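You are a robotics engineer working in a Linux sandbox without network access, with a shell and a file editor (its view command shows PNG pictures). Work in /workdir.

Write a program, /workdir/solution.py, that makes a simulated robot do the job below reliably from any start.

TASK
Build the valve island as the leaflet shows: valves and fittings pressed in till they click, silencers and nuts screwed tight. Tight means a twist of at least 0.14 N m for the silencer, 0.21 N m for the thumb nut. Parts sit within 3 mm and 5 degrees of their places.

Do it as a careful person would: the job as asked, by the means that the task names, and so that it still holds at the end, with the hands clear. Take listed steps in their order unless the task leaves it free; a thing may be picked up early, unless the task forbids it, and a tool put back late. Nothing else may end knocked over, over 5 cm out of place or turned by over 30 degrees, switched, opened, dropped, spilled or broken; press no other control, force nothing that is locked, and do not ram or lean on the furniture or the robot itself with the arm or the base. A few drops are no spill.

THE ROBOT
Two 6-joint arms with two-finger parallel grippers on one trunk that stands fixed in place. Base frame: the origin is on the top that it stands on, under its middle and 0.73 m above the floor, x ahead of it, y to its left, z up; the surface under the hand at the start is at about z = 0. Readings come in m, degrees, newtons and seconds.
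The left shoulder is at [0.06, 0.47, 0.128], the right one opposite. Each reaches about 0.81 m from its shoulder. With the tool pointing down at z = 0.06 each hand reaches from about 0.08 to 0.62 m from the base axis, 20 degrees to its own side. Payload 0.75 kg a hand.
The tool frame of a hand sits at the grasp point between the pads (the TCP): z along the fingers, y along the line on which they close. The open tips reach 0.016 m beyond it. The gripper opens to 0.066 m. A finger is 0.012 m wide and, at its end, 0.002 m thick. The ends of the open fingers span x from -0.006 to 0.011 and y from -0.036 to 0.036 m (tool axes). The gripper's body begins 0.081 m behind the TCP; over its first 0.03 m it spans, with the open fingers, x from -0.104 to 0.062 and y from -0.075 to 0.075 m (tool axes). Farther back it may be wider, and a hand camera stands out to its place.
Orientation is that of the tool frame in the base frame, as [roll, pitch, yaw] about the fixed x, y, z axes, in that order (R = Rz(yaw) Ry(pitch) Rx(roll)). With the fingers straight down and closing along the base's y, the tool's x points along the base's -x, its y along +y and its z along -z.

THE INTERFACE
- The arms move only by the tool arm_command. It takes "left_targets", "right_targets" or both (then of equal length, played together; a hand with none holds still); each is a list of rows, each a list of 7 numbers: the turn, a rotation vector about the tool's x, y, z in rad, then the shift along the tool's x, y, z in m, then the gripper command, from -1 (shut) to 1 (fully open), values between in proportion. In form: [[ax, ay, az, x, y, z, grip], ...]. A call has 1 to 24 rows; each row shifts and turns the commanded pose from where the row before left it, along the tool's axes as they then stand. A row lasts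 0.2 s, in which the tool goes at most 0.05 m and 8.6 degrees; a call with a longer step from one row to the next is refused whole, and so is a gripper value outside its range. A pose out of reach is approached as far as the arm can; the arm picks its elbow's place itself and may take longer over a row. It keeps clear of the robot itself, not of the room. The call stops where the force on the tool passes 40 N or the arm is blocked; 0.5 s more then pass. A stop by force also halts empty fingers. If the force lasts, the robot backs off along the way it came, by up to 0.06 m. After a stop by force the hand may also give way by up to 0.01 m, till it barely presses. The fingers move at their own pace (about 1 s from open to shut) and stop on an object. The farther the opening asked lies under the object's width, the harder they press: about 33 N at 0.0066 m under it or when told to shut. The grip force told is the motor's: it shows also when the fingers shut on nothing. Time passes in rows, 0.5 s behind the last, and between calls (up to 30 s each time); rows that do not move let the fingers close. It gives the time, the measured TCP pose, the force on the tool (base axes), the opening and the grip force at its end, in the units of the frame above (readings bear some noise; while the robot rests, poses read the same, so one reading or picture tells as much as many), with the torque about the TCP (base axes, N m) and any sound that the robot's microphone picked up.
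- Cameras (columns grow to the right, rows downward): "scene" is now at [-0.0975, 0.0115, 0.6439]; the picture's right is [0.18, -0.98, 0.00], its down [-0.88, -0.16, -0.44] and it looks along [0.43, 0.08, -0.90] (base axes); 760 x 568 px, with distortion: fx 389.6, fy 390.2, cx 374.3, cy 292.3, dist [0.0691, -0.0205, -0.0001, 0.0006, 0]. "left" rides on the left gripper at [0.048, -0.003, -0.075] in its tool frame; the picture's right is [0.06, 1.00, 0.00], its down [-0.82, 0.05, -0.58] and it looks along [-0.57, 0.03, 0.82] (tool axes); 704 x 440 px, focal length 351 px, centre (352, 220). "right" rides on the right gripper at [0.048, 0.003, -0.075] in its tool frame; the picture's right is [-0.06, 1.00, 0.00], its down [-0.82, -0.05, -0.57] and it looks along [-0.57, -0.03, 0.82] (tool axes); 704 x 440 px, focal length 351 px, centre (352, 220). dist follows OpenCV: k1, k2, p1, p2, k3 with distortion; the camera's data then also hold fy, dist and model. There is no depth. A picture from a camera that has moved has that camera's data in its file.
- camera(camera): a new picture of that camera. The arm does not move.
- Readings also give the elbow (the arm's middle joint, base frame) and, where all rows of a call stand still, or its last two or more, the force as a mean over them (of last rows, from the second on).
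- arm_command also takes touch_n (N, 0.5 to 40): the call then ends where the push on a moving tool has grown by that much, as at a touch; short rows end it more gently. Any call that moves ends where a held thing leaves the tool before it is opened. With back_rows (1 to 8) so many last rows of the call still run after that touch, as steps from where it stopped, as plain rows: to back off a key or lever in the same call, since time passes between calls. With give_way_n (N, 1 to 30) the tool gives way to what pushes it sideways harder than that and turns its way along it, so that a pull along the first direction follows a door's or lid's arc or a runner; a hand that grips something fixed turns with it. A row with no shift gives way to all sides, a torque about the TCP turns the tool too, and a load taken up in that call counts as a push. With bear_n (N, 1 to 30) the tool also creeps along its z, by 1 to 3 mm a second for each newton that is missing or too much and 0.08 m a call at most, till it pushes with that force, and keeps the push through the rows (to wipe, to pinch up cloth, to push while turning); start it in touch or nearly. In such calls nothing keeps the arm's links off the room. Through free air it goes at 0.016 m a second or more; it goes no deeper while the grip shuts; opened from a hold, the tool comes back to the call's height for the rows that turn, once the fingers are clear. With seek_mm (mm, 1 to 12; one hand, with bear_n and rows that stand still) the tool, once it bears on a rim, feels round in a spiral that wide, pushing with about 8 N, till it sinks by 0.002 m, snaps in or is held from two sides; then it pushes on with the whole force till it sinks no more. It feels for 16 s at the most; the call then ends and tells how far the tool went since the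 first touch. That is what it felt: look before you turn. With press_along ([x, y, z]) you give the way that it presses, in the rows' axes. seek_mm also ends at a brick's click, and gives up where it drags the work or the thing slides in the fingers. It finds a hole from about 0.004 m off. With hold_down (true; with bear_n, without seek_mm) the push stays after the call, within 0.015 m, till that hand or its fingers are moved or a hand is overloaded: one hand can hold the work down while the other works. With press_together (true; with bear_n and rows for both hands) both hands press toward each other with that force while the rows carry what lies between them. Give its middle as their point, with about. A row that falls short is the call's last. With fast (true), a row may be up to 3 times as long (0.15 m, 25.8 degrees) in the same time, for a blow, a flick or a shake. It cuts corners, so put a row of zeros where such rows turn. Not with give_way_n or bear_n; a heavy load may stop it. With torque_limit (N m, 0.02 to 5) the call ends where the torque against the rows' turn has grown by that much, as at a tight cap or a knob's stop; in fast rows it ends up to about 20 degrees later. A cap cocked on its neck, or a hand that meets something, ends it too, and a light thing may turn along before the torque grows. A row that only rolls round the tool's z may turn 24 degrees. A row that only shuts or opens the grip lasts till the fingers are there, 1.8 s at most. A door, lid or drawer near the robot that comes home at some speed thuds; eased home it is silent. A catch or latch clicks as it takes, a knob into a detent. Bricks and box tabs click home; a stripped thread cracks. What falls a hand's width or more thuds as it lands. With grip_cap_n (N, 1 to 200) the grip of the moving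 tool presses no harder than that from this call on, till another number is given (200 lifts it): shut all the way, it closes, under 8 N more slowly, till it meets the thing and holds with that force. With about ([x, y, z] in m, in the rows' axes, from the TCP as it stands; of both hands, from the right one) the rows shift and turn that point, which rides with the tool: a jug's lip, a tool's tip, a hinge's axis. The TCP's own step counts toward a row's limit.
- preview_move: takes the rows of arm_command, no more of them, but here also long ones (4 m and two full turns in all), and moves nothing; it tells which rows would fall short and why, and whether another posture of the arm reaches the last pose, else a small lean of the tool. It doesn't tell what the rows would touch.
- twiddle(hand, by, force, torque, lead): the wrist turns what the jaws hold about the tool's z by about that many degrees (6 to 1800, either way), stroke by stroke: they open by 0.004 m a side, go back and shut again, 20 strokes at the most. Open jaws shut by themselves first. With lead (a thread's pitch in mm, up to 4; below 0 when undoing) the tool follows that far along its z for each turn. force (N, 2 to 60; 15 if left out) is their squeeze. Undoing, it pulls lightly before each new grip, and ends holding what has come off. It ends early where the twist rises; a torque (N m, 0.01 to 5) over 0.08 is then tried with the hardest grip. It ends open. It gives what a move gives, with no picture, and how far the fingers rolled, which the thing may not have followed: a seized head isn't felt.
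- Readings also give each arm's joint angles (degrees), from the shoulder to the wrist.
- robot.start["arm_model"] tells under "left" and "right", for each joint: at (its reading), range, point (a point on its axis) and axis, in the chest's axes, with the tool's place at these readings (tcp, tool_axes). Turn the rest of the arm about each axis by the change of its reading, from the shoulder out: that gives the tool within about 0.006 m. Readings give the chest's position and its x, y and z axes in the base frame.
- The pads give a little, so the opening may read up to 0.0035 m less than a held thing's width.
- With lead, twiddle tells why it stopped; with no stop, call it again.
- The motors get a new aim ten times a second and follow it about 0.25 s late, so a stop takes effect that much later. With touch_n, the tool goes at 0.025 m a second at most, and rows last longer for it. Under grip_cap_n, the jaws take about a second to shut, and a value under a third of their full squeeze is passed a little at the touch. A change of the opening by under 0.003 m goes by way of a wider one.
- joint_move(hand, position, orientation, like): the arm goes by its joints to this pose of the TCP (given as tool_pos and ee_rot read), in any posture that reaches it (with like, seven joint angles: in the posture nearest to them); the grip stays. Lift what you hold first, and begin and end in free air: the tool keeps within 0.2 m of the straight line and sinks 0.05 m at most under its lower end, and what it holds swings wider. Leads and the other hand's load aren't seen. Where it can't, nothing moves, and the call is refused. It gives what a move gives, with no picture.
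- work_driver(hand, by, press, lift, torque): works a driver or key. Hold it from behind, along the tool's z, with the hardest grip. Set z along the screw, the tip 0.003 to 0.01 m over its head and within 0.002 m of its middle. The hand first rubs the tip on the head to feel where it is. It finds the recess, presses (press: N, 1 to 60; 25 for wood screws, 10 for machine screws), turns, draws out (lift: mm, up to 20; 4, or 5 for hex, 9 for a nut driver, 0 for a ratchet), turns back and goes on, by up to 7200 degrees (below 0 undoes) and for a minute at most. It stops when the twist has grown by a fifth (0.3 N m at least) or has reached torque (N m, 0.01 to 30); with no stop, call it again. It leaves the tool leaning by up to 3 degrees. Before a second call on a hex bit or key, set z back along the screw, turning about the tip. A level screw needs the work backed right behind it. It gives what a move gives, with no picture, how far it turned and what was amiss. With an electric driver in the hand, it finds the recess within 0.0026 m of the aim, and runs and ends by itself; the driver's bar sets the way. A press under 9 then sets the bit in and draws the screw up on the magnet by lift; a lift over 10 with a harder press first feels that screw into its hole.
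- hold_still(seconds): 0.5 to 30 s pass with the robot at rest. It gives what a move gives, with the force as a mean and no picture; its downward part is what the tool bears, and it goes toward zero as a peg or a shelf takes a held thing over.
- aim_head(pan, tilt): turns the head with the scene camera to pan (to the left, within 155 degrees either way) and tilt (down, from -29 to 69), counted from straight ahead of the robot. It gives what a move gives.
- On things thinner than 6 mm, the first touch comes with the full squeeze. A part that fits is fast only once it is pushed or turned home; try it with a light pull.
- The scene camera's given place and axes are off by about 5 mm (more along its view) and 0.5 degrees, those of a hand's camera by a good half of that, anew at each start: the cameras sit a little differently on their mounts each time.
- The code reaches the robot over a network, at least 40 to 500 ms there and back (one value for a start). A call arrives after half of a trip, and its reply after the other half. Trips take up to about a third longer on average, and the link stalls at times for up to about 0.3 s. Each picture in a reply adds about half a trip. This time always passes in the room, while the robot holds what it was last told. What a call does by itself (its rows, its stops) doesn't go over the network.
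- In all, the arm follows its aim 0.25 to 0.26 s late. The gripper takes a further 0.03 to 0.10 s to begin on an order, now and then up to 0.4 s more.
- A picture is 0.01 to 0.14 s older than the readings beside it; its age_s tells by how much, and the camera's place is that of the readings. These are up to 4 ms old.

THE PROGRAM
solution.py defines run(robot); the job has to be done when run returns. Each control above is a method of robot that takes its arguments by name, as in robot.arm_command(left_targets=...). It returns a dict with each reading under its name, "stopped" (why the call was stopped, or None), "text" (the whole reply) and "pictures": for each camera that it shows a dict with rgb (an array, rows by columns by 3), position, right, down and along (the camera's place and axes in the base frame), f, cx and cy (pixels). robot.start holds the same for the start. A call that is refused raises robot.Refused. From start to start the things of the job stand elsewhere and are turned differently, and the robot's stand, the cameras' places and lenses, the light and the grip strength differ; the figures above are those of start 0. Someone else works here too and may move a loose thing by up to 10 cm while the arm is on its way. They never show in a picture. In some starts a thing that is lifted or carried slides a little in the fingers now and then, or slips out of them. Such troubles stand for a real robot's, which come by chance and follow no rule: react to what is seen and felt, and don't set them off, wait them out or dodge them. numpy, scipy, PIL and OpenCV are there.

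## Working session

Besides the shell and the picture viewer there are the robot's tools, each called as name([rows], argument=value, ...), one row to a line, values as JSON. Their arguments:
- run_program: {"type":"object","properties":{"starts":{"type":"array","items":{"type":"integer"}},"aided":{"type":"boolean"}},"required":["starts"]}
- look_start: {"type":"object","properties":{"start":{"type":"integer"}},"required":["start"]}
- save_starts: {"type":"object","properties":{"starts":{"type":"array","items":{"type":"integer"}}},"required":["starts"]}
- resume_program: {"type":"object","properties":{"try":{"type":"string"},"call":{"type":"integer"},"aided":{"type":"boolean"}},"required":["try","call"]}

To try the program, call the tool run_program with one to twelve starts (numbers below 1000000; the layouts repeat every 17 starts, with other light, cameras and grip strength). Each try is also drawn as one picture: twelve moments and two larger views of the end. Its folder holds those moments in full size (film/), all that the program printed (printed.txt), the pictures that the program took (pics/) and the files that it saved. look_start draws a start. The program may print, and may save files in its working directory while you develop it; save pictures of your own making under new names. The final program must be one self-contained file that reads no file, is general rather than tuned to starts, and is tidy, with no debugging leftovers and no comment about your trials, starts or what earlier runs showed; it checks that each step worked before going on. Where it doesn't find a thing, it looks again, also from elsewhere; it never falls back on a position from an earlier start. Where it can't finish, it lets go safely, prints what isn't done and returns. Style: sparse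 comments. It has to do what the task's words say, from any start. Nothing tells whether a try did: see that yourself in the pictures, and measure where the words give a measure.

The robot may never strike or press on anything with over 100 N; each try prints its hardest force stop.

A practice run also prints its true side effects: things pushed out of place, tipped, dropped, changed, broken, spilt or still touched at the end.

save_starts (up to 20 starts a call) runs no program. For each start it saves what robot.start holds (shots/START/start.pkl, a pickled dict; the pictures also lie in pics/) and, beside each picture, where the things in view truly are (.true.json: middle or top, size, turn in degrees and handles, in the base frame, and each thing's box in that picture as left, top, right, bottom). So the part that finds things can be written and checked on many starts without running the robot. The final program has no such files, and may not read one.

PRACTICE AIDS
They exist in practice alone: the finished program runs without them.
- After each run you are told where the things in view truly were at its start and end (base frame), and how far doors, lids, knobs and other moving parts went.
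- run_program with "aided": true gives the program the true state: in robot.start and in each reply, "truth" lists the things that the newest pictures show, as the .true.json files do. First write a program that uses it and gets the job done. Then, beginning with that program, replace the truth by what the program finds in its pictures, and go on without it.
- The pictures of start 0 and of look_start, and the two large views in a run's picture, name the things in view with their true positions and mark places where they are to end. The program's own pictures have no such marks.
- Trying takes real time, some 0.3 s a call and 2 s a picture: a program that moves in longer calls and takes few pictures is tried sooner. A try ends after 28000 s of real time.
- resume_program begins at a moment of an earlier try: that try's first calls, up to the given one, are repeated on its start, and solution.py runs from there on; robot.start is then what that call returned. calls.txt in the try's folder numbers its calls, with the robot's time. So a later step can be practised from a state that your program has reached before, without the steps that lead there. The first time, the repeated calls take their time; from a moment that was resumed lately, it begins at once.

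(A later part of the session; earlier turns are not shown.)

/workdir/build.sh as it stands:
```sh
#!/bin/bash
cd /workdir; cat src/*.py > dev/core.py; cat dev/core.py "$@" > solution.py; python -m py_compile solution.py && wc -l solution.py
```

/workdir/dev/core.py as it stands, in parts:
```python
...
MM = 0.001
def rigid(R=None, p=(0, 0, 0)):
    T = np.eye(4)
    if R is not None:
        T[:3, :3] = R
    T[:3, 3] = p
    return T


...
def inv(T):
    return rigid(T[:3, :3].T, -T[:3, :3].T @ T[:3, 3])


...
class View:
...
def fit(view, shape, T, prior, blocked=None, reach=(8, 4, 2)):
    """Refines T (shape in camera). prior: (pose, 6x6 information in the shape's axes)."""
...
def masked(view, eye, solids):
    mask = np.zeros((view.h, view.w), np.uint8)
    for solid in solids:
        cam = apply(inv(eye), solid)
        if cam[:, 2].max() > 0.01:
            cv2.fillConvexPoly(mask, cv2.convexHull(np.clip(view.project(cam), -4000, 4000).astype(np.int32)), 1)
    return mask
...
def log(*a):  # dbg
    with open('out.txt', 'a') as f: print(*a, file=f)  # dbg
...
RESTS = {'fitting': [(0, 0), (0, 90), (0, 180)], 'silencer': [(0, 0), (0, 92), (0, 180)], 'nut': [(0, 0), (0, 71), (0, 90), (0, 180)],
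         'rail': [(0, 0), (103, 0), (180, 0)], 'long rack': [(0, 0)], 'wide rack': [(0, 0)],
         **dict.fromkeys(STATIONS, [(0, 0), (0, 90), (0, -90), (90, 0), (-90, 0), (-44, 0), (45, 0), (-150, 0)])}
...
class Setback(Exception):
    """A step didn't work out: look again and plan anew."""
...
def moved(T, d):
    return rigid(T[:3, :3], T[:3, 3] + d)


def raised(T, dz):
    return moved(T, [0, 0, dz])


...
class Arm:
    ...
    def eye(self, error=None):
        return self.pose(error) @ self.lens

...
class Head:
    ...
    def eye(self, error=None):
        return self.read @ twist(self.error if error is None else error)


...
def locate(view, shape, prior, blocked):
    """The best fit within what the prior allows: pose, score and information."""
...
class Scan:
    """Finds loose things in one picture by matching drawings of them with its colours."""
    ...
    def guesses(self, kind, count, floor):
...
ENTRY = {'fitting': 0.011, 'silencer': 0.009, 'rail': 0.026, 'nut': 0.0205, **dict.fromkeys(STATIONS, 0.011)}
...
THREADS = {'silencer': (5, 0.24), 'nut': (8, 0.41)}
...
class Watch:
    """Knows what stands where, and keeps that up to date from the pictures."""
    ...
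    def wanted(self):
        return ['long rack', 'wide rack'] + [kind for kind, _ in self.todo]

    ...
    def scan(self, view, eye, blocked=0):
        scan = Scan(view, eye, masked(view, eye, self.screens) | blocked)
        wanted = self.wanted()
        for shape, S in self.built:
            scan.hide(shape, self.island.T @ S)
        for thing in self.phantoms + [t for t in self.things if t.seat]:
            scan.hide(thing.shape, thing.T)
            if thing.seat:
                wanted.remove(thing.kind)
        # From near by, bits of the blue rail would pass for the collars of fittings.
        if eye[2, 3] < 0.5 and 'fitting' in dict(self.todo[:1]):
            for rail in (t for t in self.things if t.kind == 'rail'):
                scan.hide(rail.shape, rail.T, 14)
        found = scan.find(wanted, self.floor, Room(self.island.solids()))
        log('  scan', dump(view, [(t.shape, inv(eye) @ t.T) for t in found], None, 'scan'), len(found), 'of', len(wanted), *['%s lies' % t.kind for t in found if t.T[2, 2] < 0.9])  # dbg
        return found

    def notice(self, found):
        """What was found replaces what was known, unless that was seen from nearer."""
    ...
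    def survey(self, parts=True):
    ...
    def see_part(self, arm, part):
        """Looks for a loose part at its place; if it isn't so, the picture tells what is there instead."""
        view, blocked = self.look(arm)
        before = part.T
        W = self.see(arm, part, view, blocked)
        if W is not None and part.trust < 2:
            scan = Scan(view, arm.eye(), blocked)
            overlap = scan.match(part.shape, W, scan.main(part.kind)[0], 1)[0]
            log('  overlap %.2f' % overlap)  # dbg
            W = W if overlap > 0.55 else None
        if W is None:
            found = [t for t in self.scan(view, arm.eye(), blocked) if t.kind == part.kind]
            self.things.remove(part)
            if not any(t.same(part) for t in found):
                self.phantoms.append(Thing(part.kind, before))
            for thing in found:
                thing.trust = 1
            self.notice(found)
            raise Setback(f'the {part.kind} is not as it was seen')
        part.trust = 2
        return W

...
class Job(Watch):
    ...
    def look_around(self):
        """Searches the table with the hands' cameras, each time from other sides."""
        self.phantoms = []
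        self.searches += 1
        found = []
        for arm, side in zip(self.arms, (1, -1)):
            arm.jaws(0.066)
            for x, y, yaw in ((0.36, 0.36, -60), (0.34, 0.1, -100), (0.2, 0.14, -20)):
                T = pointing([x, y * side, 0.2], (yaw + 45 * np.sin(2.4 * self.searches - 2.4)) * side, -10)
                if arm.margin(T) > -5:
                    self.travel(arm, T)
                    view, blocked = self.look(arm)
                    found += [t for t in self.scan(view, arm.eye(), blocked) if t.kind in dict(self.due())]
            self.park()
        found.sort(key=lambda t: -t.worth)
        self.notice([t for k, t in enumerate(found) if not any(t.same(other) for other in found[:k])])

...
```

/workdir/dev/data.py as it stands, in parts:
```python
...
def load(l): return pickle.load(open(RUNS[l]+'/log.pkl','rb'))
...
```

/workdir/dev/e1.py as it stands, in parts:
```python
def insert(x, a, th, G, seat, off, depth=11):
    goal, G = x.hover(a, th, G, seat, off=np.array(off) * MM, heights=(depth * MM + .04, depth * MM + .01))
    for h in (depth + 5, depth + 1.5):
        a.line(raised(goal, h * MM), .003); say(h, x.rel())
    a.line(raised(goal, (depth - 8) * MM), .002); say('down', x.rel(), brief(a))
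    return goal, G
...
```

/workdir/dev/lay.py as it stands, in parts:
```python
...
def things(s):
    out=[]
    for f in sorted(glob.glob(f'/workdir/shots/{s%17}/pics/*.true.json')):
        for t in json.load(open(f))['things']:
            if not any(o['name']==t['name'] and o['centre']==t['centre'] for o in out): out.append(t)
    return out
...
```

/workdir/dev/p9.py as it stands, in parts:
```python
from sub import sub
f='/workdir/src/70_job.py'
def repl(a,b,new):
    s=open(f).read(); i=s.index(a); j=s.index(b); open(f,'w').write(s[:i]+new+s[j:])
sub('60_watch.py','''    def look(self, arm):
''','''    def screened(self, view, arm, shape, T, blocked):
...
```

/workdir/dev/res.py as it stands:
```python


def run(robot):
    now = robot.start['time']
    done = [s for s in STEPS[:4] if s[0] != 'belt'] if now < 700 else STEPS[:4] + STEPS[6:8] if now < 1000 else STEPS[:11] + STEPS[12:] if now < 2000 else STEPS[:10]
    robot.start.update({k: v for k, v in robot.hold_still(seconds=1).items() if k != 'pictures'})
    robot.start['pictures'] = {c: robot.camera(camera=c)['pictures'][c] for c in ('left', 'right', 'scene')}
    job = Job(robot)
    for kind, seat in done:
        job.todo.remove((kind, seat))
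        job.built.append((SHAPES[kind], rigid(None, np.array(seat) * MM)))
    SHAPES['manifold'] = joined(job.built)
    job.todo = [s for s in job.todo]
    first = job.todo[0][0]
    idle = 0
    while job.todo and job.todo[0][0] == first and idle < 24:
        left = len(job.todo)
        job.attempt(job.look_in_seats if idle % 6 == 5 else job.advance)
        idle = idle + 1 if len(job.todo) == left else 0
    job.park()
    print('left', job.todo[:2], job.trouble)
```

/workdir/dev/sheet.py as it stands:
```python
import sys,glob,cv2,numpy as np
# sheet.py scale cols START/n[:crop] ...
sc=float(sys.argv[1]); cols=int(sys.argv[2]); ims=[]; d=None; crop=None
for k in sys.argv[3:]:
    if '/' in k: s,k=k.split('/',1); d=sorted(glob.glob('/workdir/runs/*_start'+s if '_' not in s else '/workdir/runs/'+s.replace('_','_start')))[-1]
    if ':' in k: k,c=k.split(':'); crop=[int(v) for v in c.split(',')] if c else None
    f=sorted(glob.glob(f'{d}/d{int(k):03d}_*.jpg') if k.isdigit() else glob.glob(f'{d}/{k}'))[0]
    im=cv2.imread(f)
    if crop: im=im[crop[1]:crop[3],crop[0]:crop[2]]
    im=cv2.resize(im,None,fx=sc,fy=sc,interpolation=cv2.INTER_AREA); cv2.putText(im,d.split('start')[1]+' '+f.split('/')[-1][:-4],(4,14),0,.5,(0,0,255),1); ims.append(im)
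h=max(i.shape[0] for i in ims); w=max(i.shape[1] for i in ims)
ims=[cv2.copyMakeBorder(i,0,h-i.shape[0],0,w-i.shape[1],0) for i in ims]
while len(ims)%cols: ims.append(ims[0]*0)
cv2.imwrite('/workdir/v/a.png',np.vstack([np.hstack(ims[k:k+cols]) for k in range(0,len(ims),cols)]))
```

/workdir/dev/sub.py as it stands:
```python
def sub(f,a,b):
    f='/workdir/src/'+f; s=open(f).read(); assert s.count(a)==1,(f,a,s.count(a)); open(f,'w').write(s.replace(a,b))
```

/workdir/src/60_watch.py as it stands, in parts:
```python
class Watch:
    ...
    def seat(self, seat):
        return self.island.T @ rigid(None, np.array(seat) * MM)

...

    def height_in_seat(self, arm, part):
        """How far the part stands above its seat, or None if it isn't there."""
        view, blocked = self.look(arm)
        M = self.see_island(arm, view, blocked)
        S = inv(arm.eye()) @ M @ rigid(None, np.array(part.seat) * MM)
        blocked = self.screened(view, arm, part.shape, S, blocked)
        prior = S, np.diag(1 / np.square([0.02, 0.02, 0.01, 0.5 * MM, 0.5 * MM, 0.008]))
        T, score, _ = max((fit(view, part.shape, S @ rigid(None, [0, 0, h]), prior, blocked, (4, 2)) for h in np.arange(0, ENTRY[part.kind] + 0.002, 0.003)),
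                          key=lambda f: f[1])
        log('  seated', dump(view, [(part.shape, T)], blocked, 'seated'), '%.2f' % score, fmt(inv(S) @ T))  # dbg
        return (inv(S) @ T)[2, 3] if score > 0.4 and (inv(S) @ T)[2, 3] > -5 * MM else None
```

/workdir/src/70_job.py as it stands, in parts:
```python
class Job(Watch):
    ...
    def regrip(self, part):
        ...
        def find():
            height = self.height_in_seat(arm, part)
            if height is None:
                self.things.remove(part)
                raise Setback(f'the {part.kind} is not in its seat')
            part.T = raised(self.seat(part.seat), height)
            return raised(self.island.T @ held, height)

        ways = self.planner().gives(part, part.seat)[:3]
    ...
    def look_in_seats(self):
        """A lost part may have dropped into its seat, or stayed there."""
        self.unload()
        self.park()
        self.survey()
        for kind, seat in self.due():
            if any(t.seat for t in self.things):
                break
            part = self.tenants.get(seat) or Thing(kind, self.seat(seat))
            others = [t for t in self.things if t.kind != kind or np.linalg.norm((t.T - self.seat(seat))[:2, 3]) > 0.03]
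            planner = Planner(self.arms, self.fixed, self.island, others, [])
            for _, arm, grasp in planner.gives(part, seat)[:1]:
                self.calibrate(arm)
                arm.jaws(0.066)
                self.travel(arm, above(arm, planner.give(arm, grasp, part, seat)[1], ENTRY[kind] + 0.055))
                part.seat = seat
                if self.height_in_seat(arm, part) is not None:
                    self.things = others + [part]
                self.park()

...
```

```bash
cd /workdir && python - <<'EOF'
import sys; sys.path.insert(0,'dev')
from sub import sub
sub('60_watch.py','''    def height_in_seat(self, arm, part):
        """How far the part stands above its seat, or None if it isn't there."""''','''    def off_seat(self, arm, part, astray=False):
        """The way from its seat to the part, or None if it isn't there; one astray may stand a little beside the mouth."""''')
sub('60_watch.py','''        prior = S, np.diag(1 / np.square([0.02, 0.02, 0.01, 0.5 * MM, 0.5 * MM, 0.008]))
        T, score, _ = max((fit(view, part.shape, S @ rigid(None, [0, 0, h]), prior, blocked, (4, 2)) for h in np.arange(0, ENTRY[part.kind] + 0.002, 0.003)),
                          key=lambda f: f[1])
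''','''        prior = S, np.diag(1 / np.square([0.02, 0.02, 0.01, 0.5 * MM, 0.5 * MM, 0.008]))
        fits = [fit(view, part.shape, S @ rigid(None, [0, 0, h]), prior, blocked, (4, 2)) for h in np.arange(0, ENTRY[part.kind] + 0.002, 0.003)]
        if astray:
            on_top = S @ rigid(None, [0, 0, ENTRY[part.kind]])
            fits.append(locate(view, part.shape, (on_top, np.diag(1 / np.square([0.01, 0.01, 0.03, 3 * MM, 3 * MM, 0.5 * MM]))), blocked))
        T, score, _ = max(fits, key=lambda f: f[1])
''')
sub('60_watch.py','''        return (inv(S) @ T)[2, 3] if score > 0.4 and (inv(S) @ T)[2, 3] > -5 * MM else None''',
'''        off = (inv(S) @ T)[:3, 3]
        return M[:3, :3] @ off if score > 0.4 and off[2] > -5 * MM else None''')
sub('70_job.py','''            height = self.height_in_seat(arm, part)
            if height is None:
                self.things.remove(part)
                raise Setback(f'the {part.kind} is not in its seat')
            part.T = raised(self.seat(part.seat), height)
            return raised(self.island.T @ held, height)
''','''            off = self.off_seat(arm, part, not part.tries)
            if off is None:
                self.things.remove(part)
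                raise Setback(f'the {part.kind} is not in its seat')
            if part.tries:
                off[:2] = 0
            part.T = moved(self.seat(part.seat), off)
            return moved(self.island.T @ held, off)
''')
sub('70_job.py','''            height = self.height_in_seat(arm, part)
            if part.kind in THREADS:
                fast = fast and (height or 0) < 2.5 * MM
            else:
                fast = height is not None and height < (2.5 if part.kind == 'rail' else 0.8) * MM and (fast or part.tries > 3)
''','''            off = self.off_seat(arm, part)
            if part.kind in THREADS:
                fast = fast and (off is None or off[2] < 2.5 * MM)
            else:
                fast = off is not None and off[2] < (2.5 if part.kind == 'rail' else 0.8) * MM and (fast or part.tries > 3)
''')
sub('70_job.py','''                if self.height_in_seat(arm, part) is not None:''','''                if self.off_seat(arm, part, not part.tries) is not None:''')
sub('60_watch.py','''    def off_seat(self, arm, part, astray=False):
        """The way from its seat to the part, or None if it isn't there; one astray may stand a little beside the mouth."""''','''    def off_seat(self, arm, part):
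        """The way from its seat to the part, or None if it isn't there; a dropped one may stand just beside the mouth."""''')
sub('60_watch.py','''        if astray:''','''        if not part.tries:''')
sub('70_job.py','''            off = self.off_seat(arm, part, not part.tries)
''','''            off = self.off_seat(arm, part)
''')
sub('70_job.py','''self.off_seat(arm, part, not part.tries) is not None''','''self.off_seat(arm, part) is not None''')
EOF
grep -n height_in_seat src/*.py; sed -i 's/idle < 24/idle < 13/' dev/res.py; ./build.sh dev/res.py
```

```text
1869 solution.py
```

resume_program(try="034_start122", call=312, aided=true)

```text
start 122: the program ran to its end; ended at 1516 s after 224 calls; force stops 0; side effects: none; picture: runs/036_start122/film.png
truly, at the start (base frame, m): manifold middle [0.391, 0.056, 0.038], turned -90.0 degrees; clamp rail middle [0.261, 0.468, 0.015], turned -74.0 degrees; kick valve middle [0.505, 0.356, 0.03], turned 168.0 degrees; lift valve middle [0.242, 0.24, 0.03], turned -37.0 degrees; belt valve middle [0.315, 0.25, 0.03], turned 3.0 degrees; tape valve middle [0.157, 0.308, 0.03], turned -5.0 degrees; tube fitting middle [0.307, -0.273, 0.016], turned 151.0 degrees; tube fitting middle [0.312, -0.155, 0.016], turned 32.0 degrees; tube fitting middle [0.354, -0.328, 0.016], turned 20.0 degrees; tube fitting middle [0.497, -0.279, 0.016], turned 131.0 degrees; silencer middle [0.246, 0.088, 0.026], turned 113.0 degrees; silencer middle [0.292, 0.009, 0.026], turned -112.0 degrees; thumb nut middle [0.186, -0.059, 0.014], turned -151.0 degrees; thumb nut middle [0.229, -0.008, 0.014], turned 90.0 degrees; fittings rack middle [0.39, -0.19, 0.01], turned -90.0 degrees; leaflet middle [0.634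, 0.069, 0.133], turned -77.0 degrees
truly, at the end (base frame, m): manifold middle [0.391, 0.056, 0.038], turned -90.0 degrees; clamp rail middle [0.261, 0.468, 0.015], turned -74.0 degrees; kick valve middle [0.405, 0.103, 0.043], turned -90.0 degrees; lift valve middle [0.405, 0.072, 0.043], turned -90.0 degrees; belt valve middle [0.409, 0.042, 0.054], turned -89.0 degrees; tape valve middle [0.406, 0.009, 0.043], turned -90.0 degrees; tube fitting middle [0.307, -0.273, 0.016], turned 151.0 degrees; tube fitting middle [0.312, -0.155, 0.016], turned 32.0 degrees; tube fitting middle [0.354, -0.328, 0.016], turned 20.0 degrees; tube fitting middle [0.497, -0.279, 0.016], turned 131.0 degrees; silencer middle [0.246, 0.088, 0.026], turned 113.0 degrees; silencer middle [0.292, 0.009, 0.026], turned -112.0 degrees; thumb nut middle [0.186, -0.059, 0.014], turned -151.0 degrees; thumb nut middle [0.229, -0.008, 0.014], turned 90.0 degrees; valve rack middle [0.39, 0.38, 0.01], turned -90.0 degrees
left [('belt', (16, 14.2, 13)), ('fitting', (-48, -36, 13))] the belt is not in its seat
```

```bash
cd /workdir && grep -n -E "seated|Trace|Error|SETBACK|miss" runs/036_start122/out.txt | head -30; n=$(grep -m1 -o "seated #[0-9]*" runs/036_start122/out.txt | grep -o "[0-9]*"); python dev/sheet.py 0.6 2 122/$n 122/$((n+4)) 122/$((n+6))
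```

```text
11:SETBACK no belt can be taken 
21:SETBACK no belt can be taken 
31:SETBACK no belt can be taken 
41:SETBACK no belt can be taken 
51:SETBACK no belt can be taken 
66:  seated #48 0.59 -0.6 -0.8 1.1 -0.7 2.9 9.8
70:  seated #52 0.63 -0.6 -0.9 1.0 -0.8 2.9 10.0
72:  seated #54 0.60 -0.6 -0.8 1.1 -0.8 3.0 9.8
73:  miss 0.2 0.1 0.2 0.9 -0.5 -0.6
76:  seated #56 0.39 -0.6 -0.7 -0.3 -0.5 3.4 10.8
77:SETBACK the belt is not in its seat 
87:SETBACK no belt can be taken 
97:SETBACK no belt can be taken 
107:SETBACK no belt can be taken 
117:SETBACK no belt can be taken 
122:  seated #92 0.65 -0.3 -0.4 1.1 -1.0 3.4 10.4
126:  seated #96 0.68 -0.2 -0.5 0.8 -0.7 3.6 10.9
128:  seated #98 0.66 -0.3 -0.4 0.9 -0.8 3.5 10.8
129:  miss 0.1 -0.2 -0.1 0.2 -0.9 -0.2
132:  seated #100 0.39 -0.4 0.6 0.9 -0.6 3.9 9.9
133:SETBACK the belt is not in its seat 
```

View /workdir/v/a.png

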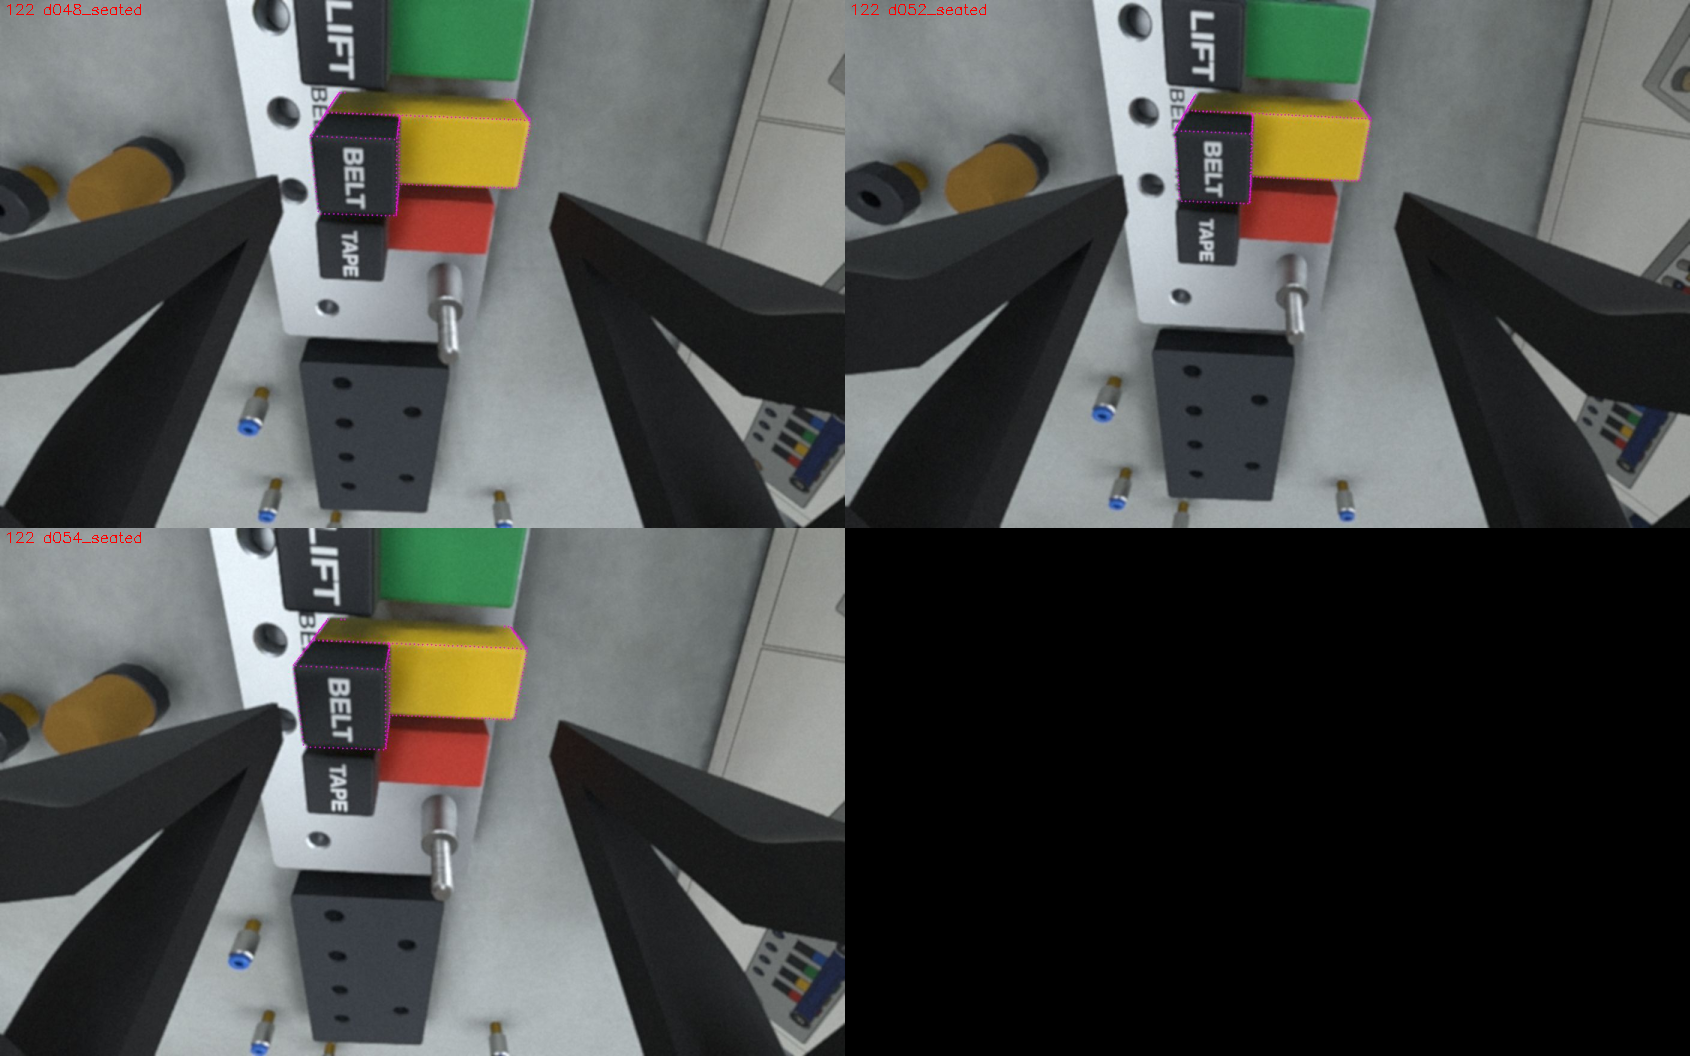

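```bash
cd /workdir && python - <<'EOF'
import sys; sys.path.insert(0,'dev')
from sub import sub
sub('60_watch.py','''    def off_seat(self, arm, part):''','''    def off_seat(self, arm, part, least=0.4):''')
sub('60_watch.py','''if score > 0.4 and off[2] > -5 * MM''','''if score > least and off[2] > -5 * MM''')
sub('70_job.py','''            off = self.off_seat(arm, part)
            if off is None:
                self.things.remove(part)
                raise Setback(f'the {part.kind} is not in its seat')
''','''            off = self.off_seat(arm, part, 0.3 if part.trust == 2 else 0.4)
            if off is None:
                self.things.remove(part)
                raise Setback(f'the {part.kind} is not in its seat')
            part.trust = 2
''')
EOF
./build.sh dev/res.py
```

```text
1870 solution.py
```

resume_program(try="034_start122", call=312, aided=true)

```text
start 122: the program ran to its end; ended at 1139 s after 144 calls; force stops 0; side effects: none; picture: runs/037_start122/film.png
truly, at the start (base frame, m): manifold middle [0.391, 0.056, 0.038], turned -90.0 degrees; clamp rail middle [0.261, 0.468, 0.015], turned -74.0 degrees; kick valve middle [0.505, 0.356, 0.03], turned 168.0 degrees; lift valve middle [0.242, 0.24, 0.03], turned -37.0 degrees; belt valve middle [0.315, 0.25, 0.03], turned 3.0 degrees; tape valve middle [0.157, 0.308, 0.03], turned -5.0 degrees; tube fitting middle [0.307, -0.273, 0.016], turned 151.0 degrees; tube fitting middle [0.312, -0.155, 0.016], turned 32.0 degrees; tube fitting middle [0.354, -0.328, 0.016], turned 20.0 degrees; tube fitting middle [0.497, -0.279, 0.016], turned 131.0 degrees; silencer middle [0.246, 0.088, 0.026], turned 113.0 degrees; silencer middle [0.292, 0.009, 0.026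], turned -112.0 degrees; thumb nut middle [0.186, -0.059, 0.014], turned -151.0 degrees; thumb nut middle [0.229, -0.008, 0.014], turned 90.0 degrees; fittings rack middle [0.39, -0.19, 0.01], turned -90.0 degrees; leaflet middle [0.634, 0.069, 0.133], turned -77.0 degrees
truly, at the end (base frame, m): manifold middle [0.391, 0.056, 0.038], turned -90.0 degrees; clamp rail middle [0.261, 0.468, 0.015], turned -74.0 degrees; kick valve middle [0.405, 0.104, 0.043], turned -90.0 degrees; lift valve middle [0.405, 0.072, 0.043], turned -90.0 degrees; belt valve middle [0.405, 0.041, 0.043], turned -89.0 degrees; tape valve middle [0.405, 0.009, 0.043], turned -89.0 degrees; tube fitting middle [0.307, -0.273, 0.016], turned 151.0 degrees; tube fitting middle [0.312, -0.155, 0.016], turned 32.0 degrees; tube fitting middle [0.354, -0.328, 0.016], turned 20.0 degrees; tube fitting middle [0.497, -0.279, 0.016], turned 131.0 degrees; silencer middle [0.246, 0.088, 0.026], turned 113.0 degrees; silencer middle [0.292, 0.009, 0.026], turned -112.0 degrees; thumb nut middle [0.186, -0.059, 0.014], turned -151.0 degrees; thumb nut middle [0.229, -0.008, 0.014], turned 90.0 degrees; valve rack middle [0.39, 0.38, 0.01], turned -90.0 degrees
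left [('fitting', (-48, -36, 13)), ('fitting', (-16, -36, 13))] no belt can be taken
```

resume_program(try="034_start123", call=518, aided=true)

```text
start 123: the program ran to its end; ended at 1763 s after 318 calls; force stops 0; side effects: none; picture: runs/038_start123/film.png
truly, at the start (base frame, m): manifold middle [0.409, -0.01, 0.038], turned -114.0 degrees; clamp rail middle [0.156, 0.101, 0.015], turned 19.0 degrees; kick valve middle [0.203, 0.225, 0.03], turned 27.0 degrees; lift valve middle [0.193, 0.327, 0.03], turned -105.0 degrees; belt valve middle [0.501, 0.207, 0.03], turned 142.0 degrees; tape valve middle [0.329, 0.444, 0.03], turned 63.0 degrees; tube fitting middle [0.534, -0.249, 0.016], turned -36.0 degrees; tube fitting middle [0.53, -0.182, 0.016], turned 175.0 degrees; tube fitting middle [0.273, 0.016, 0.016], turned -36.0 degrees; tube fitting middle [0.467, -0.176, 0.016], turned 166.0 degrees; silencer middle [0.197, 0.01, 0.026], turned 171.0 degrees; silencer middle [0.342, -0.424, 0.026], turned -178.0 degrees; thumb nut middle [0.231, -0.118, 0.014], turned -105.0 degrees; thumb nut middle [0.202, -0.26, 0.014], turned -63.0 degrees; fittings rack middle [0.39, -0.29, 0.01], turned -90.0 degrees; valve rack middle [0.39, 0.28, 0.01], turned -90.0 degrees
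truly, at the end (base frame, m): manifold middle [0.409, -0.01, 0.038], turned -114.0 degrees; clamp rail middle [0.156, 0.101, 0.015], turned 19.0 degrees; kick valve middle [0.442, 0.028, 0.043], turned -114.0 degrees; lift valve middle [0.428, -0.002, 0.043], turned -114.0 degrees; belt valve middle [0.415, -0.031, 0.043], turned -114.0 degrees; tape valve middle [0.402, -0.06, 0.043], turned -114.0 degrees; tube fitting middle [0.357, -0.039, 0.029], turned -33.0 degrees; tube fitting middle [0.37, -0.01, 0.029], turned 148.0 degrees; tube fitting middle [0.226, 0.009, 0.008], turned -80.0 degrees; tube fitting middle [0.396, 0.048, 0.029], turned 90.0 degrees; silencer middle [0.197, 0.01, 0.026], turned 172.0 degrees; silencer middle [0.342, -0.424, 0.026], turned -178.0 degrees; thumb nut middle [0.231, -0.118, 0.014], turned -105.0 degrees; thumb nut middle [0.202, -0.26, 0.014], turned -63.0 degrees; fittings rack middle [0.39, -0.29, 0.01], turned -90.0 degrees; valve rack middle [0.39, 0.28, 0.01], turned -90.0 degrees
left [('fitting', (-16, -36, 13)), ('silencer', (-112, -26, 15))] no fitting can be taken
```

resume_program(try="034_start131", call=849, aided=true)

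```text
start 131: the program ran to its end; ended at 3199 s after 219 calls; force stops 2, the hardest at 42 N; side effects: none; picture: runs/039_start131/film.png
truly, at the start (base frame, m): manifold middle [0.214, -0.051, 0.038], turned 102.0 degrees; clamp rail middle [0.397, 0.135, 0.015], turned -172.0 degrees; kick valve middle [0.363, -0.038, 0.03], turned -55.0 degrees; lift valve middle [0.265, 0.216, 0.03], turned 73.0 degrees; belt valve middle [0.179, 0.318, 0.03], turned -161.0 degrees; tape valve middle [0.433, 0.032, 0.03], turned -98.0 degrees; tube fitting middle [0.231, -0.316, 0.016], turned 169.0 degrees; tube fitting middle [0.359, -0.116, 0.016], turned -63.0 degrees; tube fitting middle [0.48, -0.141, 0.016], turned 63.0 degrees; tube fitting middle [0.242, -0.358, 0.016], turned 57.0 degrees; silencer middle [0.309, -0.346, 0.026], turned 97.0 degrees; silencer middle [0.321, -0.24, 0.026], turned 42.0 degrees; thumb nut middle [0.5, -0.378, 0.014], turned 13.0 degrees; thumb nut middle [0.074, -0.328, 0.014], turned -118.0 degrees; fittings rack middle [0.39, -0.29, 0.01], turned -90.0 degrees; valve rack middle [0.39, 0.28, 0.01], turned -90.0 degrees
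truly, at the end (base frame, m): manifold middle [0.206, -0.055, 0.038], turned 104.0 degrees; clamp rail middle [0.396, 0.136, 0.015], turned -172.0 degrees; kick valve middle [0.204, -0.105, 0.043], turned 104.0 degrees; lift valve middle [0.197, -0.073, 0.043], turned 104.0 degrees; belt valve middle [0.189, -0.042, 0.043], turned 104.0 degrees; tape valve middle [0.181, -0.011, 0.043], turned 104.0 degrees; tube fitting middle [0.253, -0.092, 0.029], turned 113.0 degrees; tube fitting middle [0.245, -0.061, 0.029], turned -91.0 degrees; tube fitting middle [0.237, -0.03, 0.029], turned 18.0 degrees; tube fitting middle [0.229, 0.001, 0.029], turned 43.0 degrees; silencer middle [0.259, -0.157, 0.041], turned -78.0 degrees; silencer middle [0.204, 0.06, 0.041], turned -97.0 degrees; thumb nut middle [0.5, -0.378, 0.014], turned 13.0 degrees; thumb nut middle [0.074, -0.328, 0.014], turned -118.0 degrees; fittings rack middle [0.39, -0.29, 0.01], turned -90.0 degrees; valve rack middle [0.39, 0.28, 0.01], turned -90.0 degrees
left [('rail', (0, 30, 50)), ('nut', (-88, 30, 55.5))] no rail can be taken
```

resume_program(try="034_start134", call=1003, aided=true)

```text
start 134: the program ran to its end; ended at 2418 s after 206 calls; force stops 0; side effects: none; picture: runs/040_start134/film.png
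truly, at the start (base frame, m): manifold middle [0.323, 0.105, 0.038], turned -95.0 degrees; clamp rail middle [0.036, 0.257, 0.015], turned -8.0 degrees; kick valve middle [0.221, 0.181, 0.03], turned -178.0 degrees; lift valve middle [0.203, 0.402, 0.03], turned -41.0 degrees; belt valve middle [0.458, 0.197, 0.03], turned 124.0 degrees; tape valve middle [0.437, 0.096, 0.03], turned 117.0 degrees; tube fitting middle [0.466, -0.294, 0.016], turned 64.0 degrees; tube fitting middle [0.193, 0.093, 0.016], turned 150.0 degrees; tube fitting middle [0.266, -0.145, 0.016], turned -15.0 degrees; tube fitting middle [0.34, -0.309, 0.016], turned 108.0 degrees; silencer middle [0.308, -0.147, 0.026], turned -46.0 degrees; silencer middle [0.462, -0.118, 0.026], turned 107.0 degrees; thumb nut middle [0.206, -0.053, 0.014], turned 13.0 degrees; thumb nut middle [0.534, -0.129, 0.014], turned -29.0 degrees; fittings rack middle [0.39, -0.19, 0.01], turned -90.0 degrees; leaflet middle [0.62, 0.154, 0.133], turned -91.0 degrees
truly, at the end (base frame, m): manifold middle [0.306, 0.106, 0.038], turned -93.0 degrees; clamp rail middle [0.337, 0.105, 0.065], turned -93.0 degrees; kick valve middle [0.322, 0.153, 0.043], turned -93.0 degrees; lift valve middle [0.321, 0.121, 0.043], turned -93.0 degrees; belt valve middle [0.319, 0.089, 0.042], turned -93.0 degrees; tape valve middle [0.318, 0.058, 0.042], turned -93.0 degrees; tube fitting middle [0.271, 0.124, 0.029], turned 35.0 degrees; tube fitting middle [0.268, 0.06, 0.029], turned 43.0 degrees; tube fitting middle [0.273, 0.156, 0.029], turned -14.0 degrees; tube fitting middle [0.269, 0.092, 0.029], turned -117.0 degrees; silencer middle [0.275, -0.004, 0.041], turned 153.0 degrees; silencer middle [0.286, 0.219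, 0.041], turned 28.0 degrees; thumb nut middle [0.342, 0.192, 0.069], turned 113.0 degrees; thumb nut middle [0.333, 0.017, 0.069], turned -51.0 degrees; valve rack middle [0.39, 0.38, 0.01], turned -90.0 degrees
left [] the nut is not as it was seen
```

```bash
cd /workdir && ./build.sh; grep -E "^(plan|SETBACK|DONE|STOP|INJ)|seated|scan" runs/039_start131/out.txt | head -24 | cut -c1-120; echo ==; sed -n '/DONE silencer (112/,/INJECT rail/p' runs/034_start131/out.txt | grep -v "see #" | cut -c1-110 | head -50; echo == ; grep -E "^(plan|SETBACK|DONE|STOP|INJ)|seated|scan" runs/038_start123/out.txt | tail -42 | head -30| cut -c1-120
```

```text
1849 solution.py
  scan #2 5 of 5 rail lies
plan inf rail None None None
  scan #3 2 of 5
  scan #4 4 of 5 nut lies
  scan #5 3 of 5
  scan #6 1 of 5
  scan #7 1 of 5
  scan #8 1 of 5
SETBACK no rail can be taken 
  scan #10 5 of 5 rail lies
plan inf rail None None None
  scan #11 1 of 5
  scan #12 3 of 5
  scan #13 3 of 5
  scan #14 2 of 5
  scan #15 2 of 5
  scan #16 2 of 5
SETBACK no rail can be taken 
  scan #18 5 of 5 rail lies
plan inf rail None None None
  scan #19 2 of 5
  scan #20 4 of 5 nut lies
  scan #21 1 of 5
  scan #22 2 of 5
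==
DONE silencer (112, -26, 15) real 3192 sim 2230.3
  scan #270 5 of 5 rail lies
plan inf rail None None None
  scan #271 2 of 5
  scan #272 3 of 5
  scan #273 2 of 5
  scan #274 1 of 5
  scan #275 1 of 5
  scan #276 1 of 5
SETBACK no rail can be taken 
  scan #278 5 of 5
plan 1.4 rail left (11, 0, 0.0) (0, 30, 50)
  overlap 0.90
  miss 0.4 -0.4 0.1 1.1 -1.3 -2.8
  miss 0.2 -0.2 0.1 1.7 1.4 0.4
  miss 0.6 0.2 -0.1 1.5 -0.5 -0.2
  held #283 0.64 0.3 -0.3 -0.1 0.7 -0.0 0.0 gap 11.5
  give 0.9 (0, 30, 50) slant 0
  held #284 0.62 -0.0 0.3 0.0 0.4 -0.0 -0.2 gap 11.5
  rel 1.3 0.7 -0.4 -4.0 -7.1 71.6
INJECT rail [ 0.17 -0.06  0.09]
==
  scan #79 2 of 8
  scan #80 3 of 8
  scan #81 5 of 8 silencer lies fitting lies
SETBACK no fitting can be taken 
  scan #83 7 of 8
  seated #85 0.17 -0.1 0.0 0.0 1.6 8.0 10.9
  scan #87 7 of 8
plan 8.6 fitting left (15, 45, 0.0) None
  scan #89 3 of 8 nut lies fitting lies
SETBACK the fitting is not as it was seen 
  scan #91 7 of 8
plan 26.5 fitting left (15, 90, 0.5) None
  scan #93 0 of 8
SETBACK the fitting is not as it was seen 
  scan #95 7 of 8
plan inf None None None None
  scan #96 2 of 8 silencer lies
  scan #97 4 of 8 fitting lies
  scan #98 6 of 8 fitting lies
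  scan #99 3 of 8
  scan #100 4 of 8 fitting lies
  scan #101 5 of 8 fitting lies
SETBACK no fitting can be taken 
  scan #103 7 of 8
plan 25.7 fitting right (15, 90, 0.0) None
  scan #105 3 of 8 fitting lies
SETBACK the fitting is not as it was seen 
  scan #107 7 of 8
plan 27.5 fitting left (15, 70, 0.5) None
  scan #109 0 of 8
```

```bash
cd /workdir && grep -c "rail lies" runs/0[23]*/out.txt | grep -v ":0"; python dev/sheet.py 1 2 131/2:500,350,1000,700 131/3 131/4 131/5 131/7 2>&1 | tail -1; python - <<'EOF'
import cv2
im=cv2.imread('/workdir/v/a.png'); print(im.shape); cv2.imwrite('/workdir/v/a.png',cv2.resize(im,None,fx=.55,fy=.55,interpolation=cv2.INTER_AREA))
EOF
```

```text
runs/022_start73/out.txt:1
runs/022_start84/out.txt:2
runs/034_start122/out.txt:5
runs/034_start123/out.txt:1
runs/034_start127/out.txt:7
runs/034_start129/out.txt:1
runs/034_start131/out.txt:12
runs/035_start122/out.txt:3
runs/036_start122/out.txt:2
runs/039_start131/out.txt:13
(1050, 1000, 3)
```

View /workdir/v/a.png

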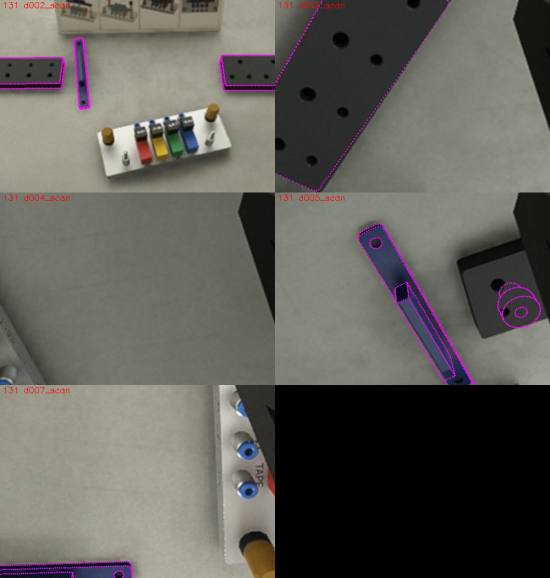

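```bash
cd /workdir && python - <<'EOF'
import sys; sys.path.insert(0,'dev')
from sub import sub
sub('70_job.py','''        found.sort(key=lambda t: -t.worth)
''','''        found.sort(key=lambda t: -t.worth)
''')
sub('60_watch.py','''        log('  scan', dump''','''        for thing in found:
            thing.trust = int(near)
        log('  scan', dump''')
sub('60_watch.py','''        if eye[2, 3] < 0.5 and 'fitting' in''','''        if near and 'fitting' in''')
sub('60_watch.py','''        wanted = self.wanted()
        for shape, S in self.built:''','''        wanted, near = self.wanted(), eye[2, 3] < 0.5
        for shape, S in self.built:''')
sub('60_watch.py','''            for thing in found:
                thing.trust = 1
            self.notice(found)''','''            self.notice(found)''')
EOF
./build.sh; cat > dev/s15.py <<'EOF'
import sys,glob,json,pickle; sys.path.insert(0,'/workdir/dev')
import core; from core import *
core.log=lambda *a:None; core.dump=lambda *a:''
def pic(f):
    p=json.load(open(f[:-4]+'.json')); p['rgb']=cv2.imread(f)[...,::-1].copy(); return p
for run in sys.argv[1:]:
    d='/workdir/runs/'+run; s=int(run.split('start')[1])
    class R:
        start=pickle.load(open('/workdir/shots/%d/start.pkl'%(s%17),'rb'))
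        def aim_head(self,**k): pass
        def camera(self,camera): return {'pictures':{'scene':self.p}}
    r=R(); w=Watch(r)
    fs=sorted(glob.glob(d+'/pics/*_scene.png'),key=lambda f:int(f.split('/')[-1].split('_')[0]))[1:]
    for f in fs[:1]+fs[1:12:3]:
        r.p=pic(f); w.things=[]
        try: w.survey(False)
        except Setback: continue
        v=View(r.p); out=[]
        for rest in [(0,0),(103,0),(180,0)]:
            core.RESTS['rail']=[rest]
            sc=Scan(v,w.head.eye(),masked(v,w.head.eye(),w.screens))
            g=sorted(sc.guesses('rail',1,w.floor),key=lambda g:-g[0])
            out.append('%s %.2f'%(rest,g[0][0] if g else 0))
        print(run,f[-14:],*out,flush=True)
EOF
timeout 400 python dev/s15.py 034_start131 022_start73 022_start84 034_start127
```

```text
1849 solution.py
034_start131 /005_scene.png (0, 0) 0.95 (103, 0) 0.65 (180, 0) 0.94
034_start131 /068_scene.png (0, 0) 0.94 (103, 0) 0.65 (180, 0) 0.93
034_start131 /221_scene.png (0, 0) 0.95 (103, 0) 0.66 (180, 0) 0.94
034_start131 /262_scene.png (0, 0) 0.95 (103, 0) 0.66 (180, 0) 0.94
034_start131 /321_scene.png (0, 0) 0.95 (103, 0) 0.66 (180, 0) 0.94
022_start73 /006_scene.png (0, 0) 1.24 (103, 0) 0.94 (180, 0) 1.11
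022_start73 /068_scene.png (0, 0) 1.24 (103, 0) 0.94 (180, 0) 1.11
022_start73 /240_scene.png (0, 0) 1.24 (103, 0) 0.94 (180, 0) 1.11
022_start73 /298_scene.png (0, 0) 1.23 (103, 0) 0.93 (180, 0) 1.10
022_start73 /321_scene.png (0, 0) 1.24 (103, 0) 0.94 (180, 0) 1.10
022_start84 /006_scene.png (0, 0) 1.20 (103, 0) 0.88 (180, 0) 1.15
022_start84 /069_scene.png (0, 0) 1.20 (103, 0) 0.88 (180, 0) 1.14
022_start84 /143_scene.png (0, 0) 1.19 (103, 0) 0.87 (180, 0) 1.13
022_start84 /198_scene.png (0, 0) 1.19 (103, 0) 0.87 (180, 0) 1.14
022_start84 /224_scene.png (0, 0) 1.19 (103, 0) 0.88 (180, 0) 1.14
034_start127 /005_scene.png (0, 0) 1.17 (103, 0) 1.03 (180, 0) 0.99
034_start127 /033_scene.png (0, 0) 1.17 (103, 0) 1.04 (180, 0) 0.99
034_start127 /164_scene.png (0, 0) 1.17 (103, 0) 1.04 (180, 0) 0.99
034_start127 /286_scene.png (0, 0) 1.18 (103, 0) 1.05 (180, 0) 0.99
034_start127 /345_scene.png (0, 0) 1.18 (103, 0) 1.04 (180, 0) 0.99
```

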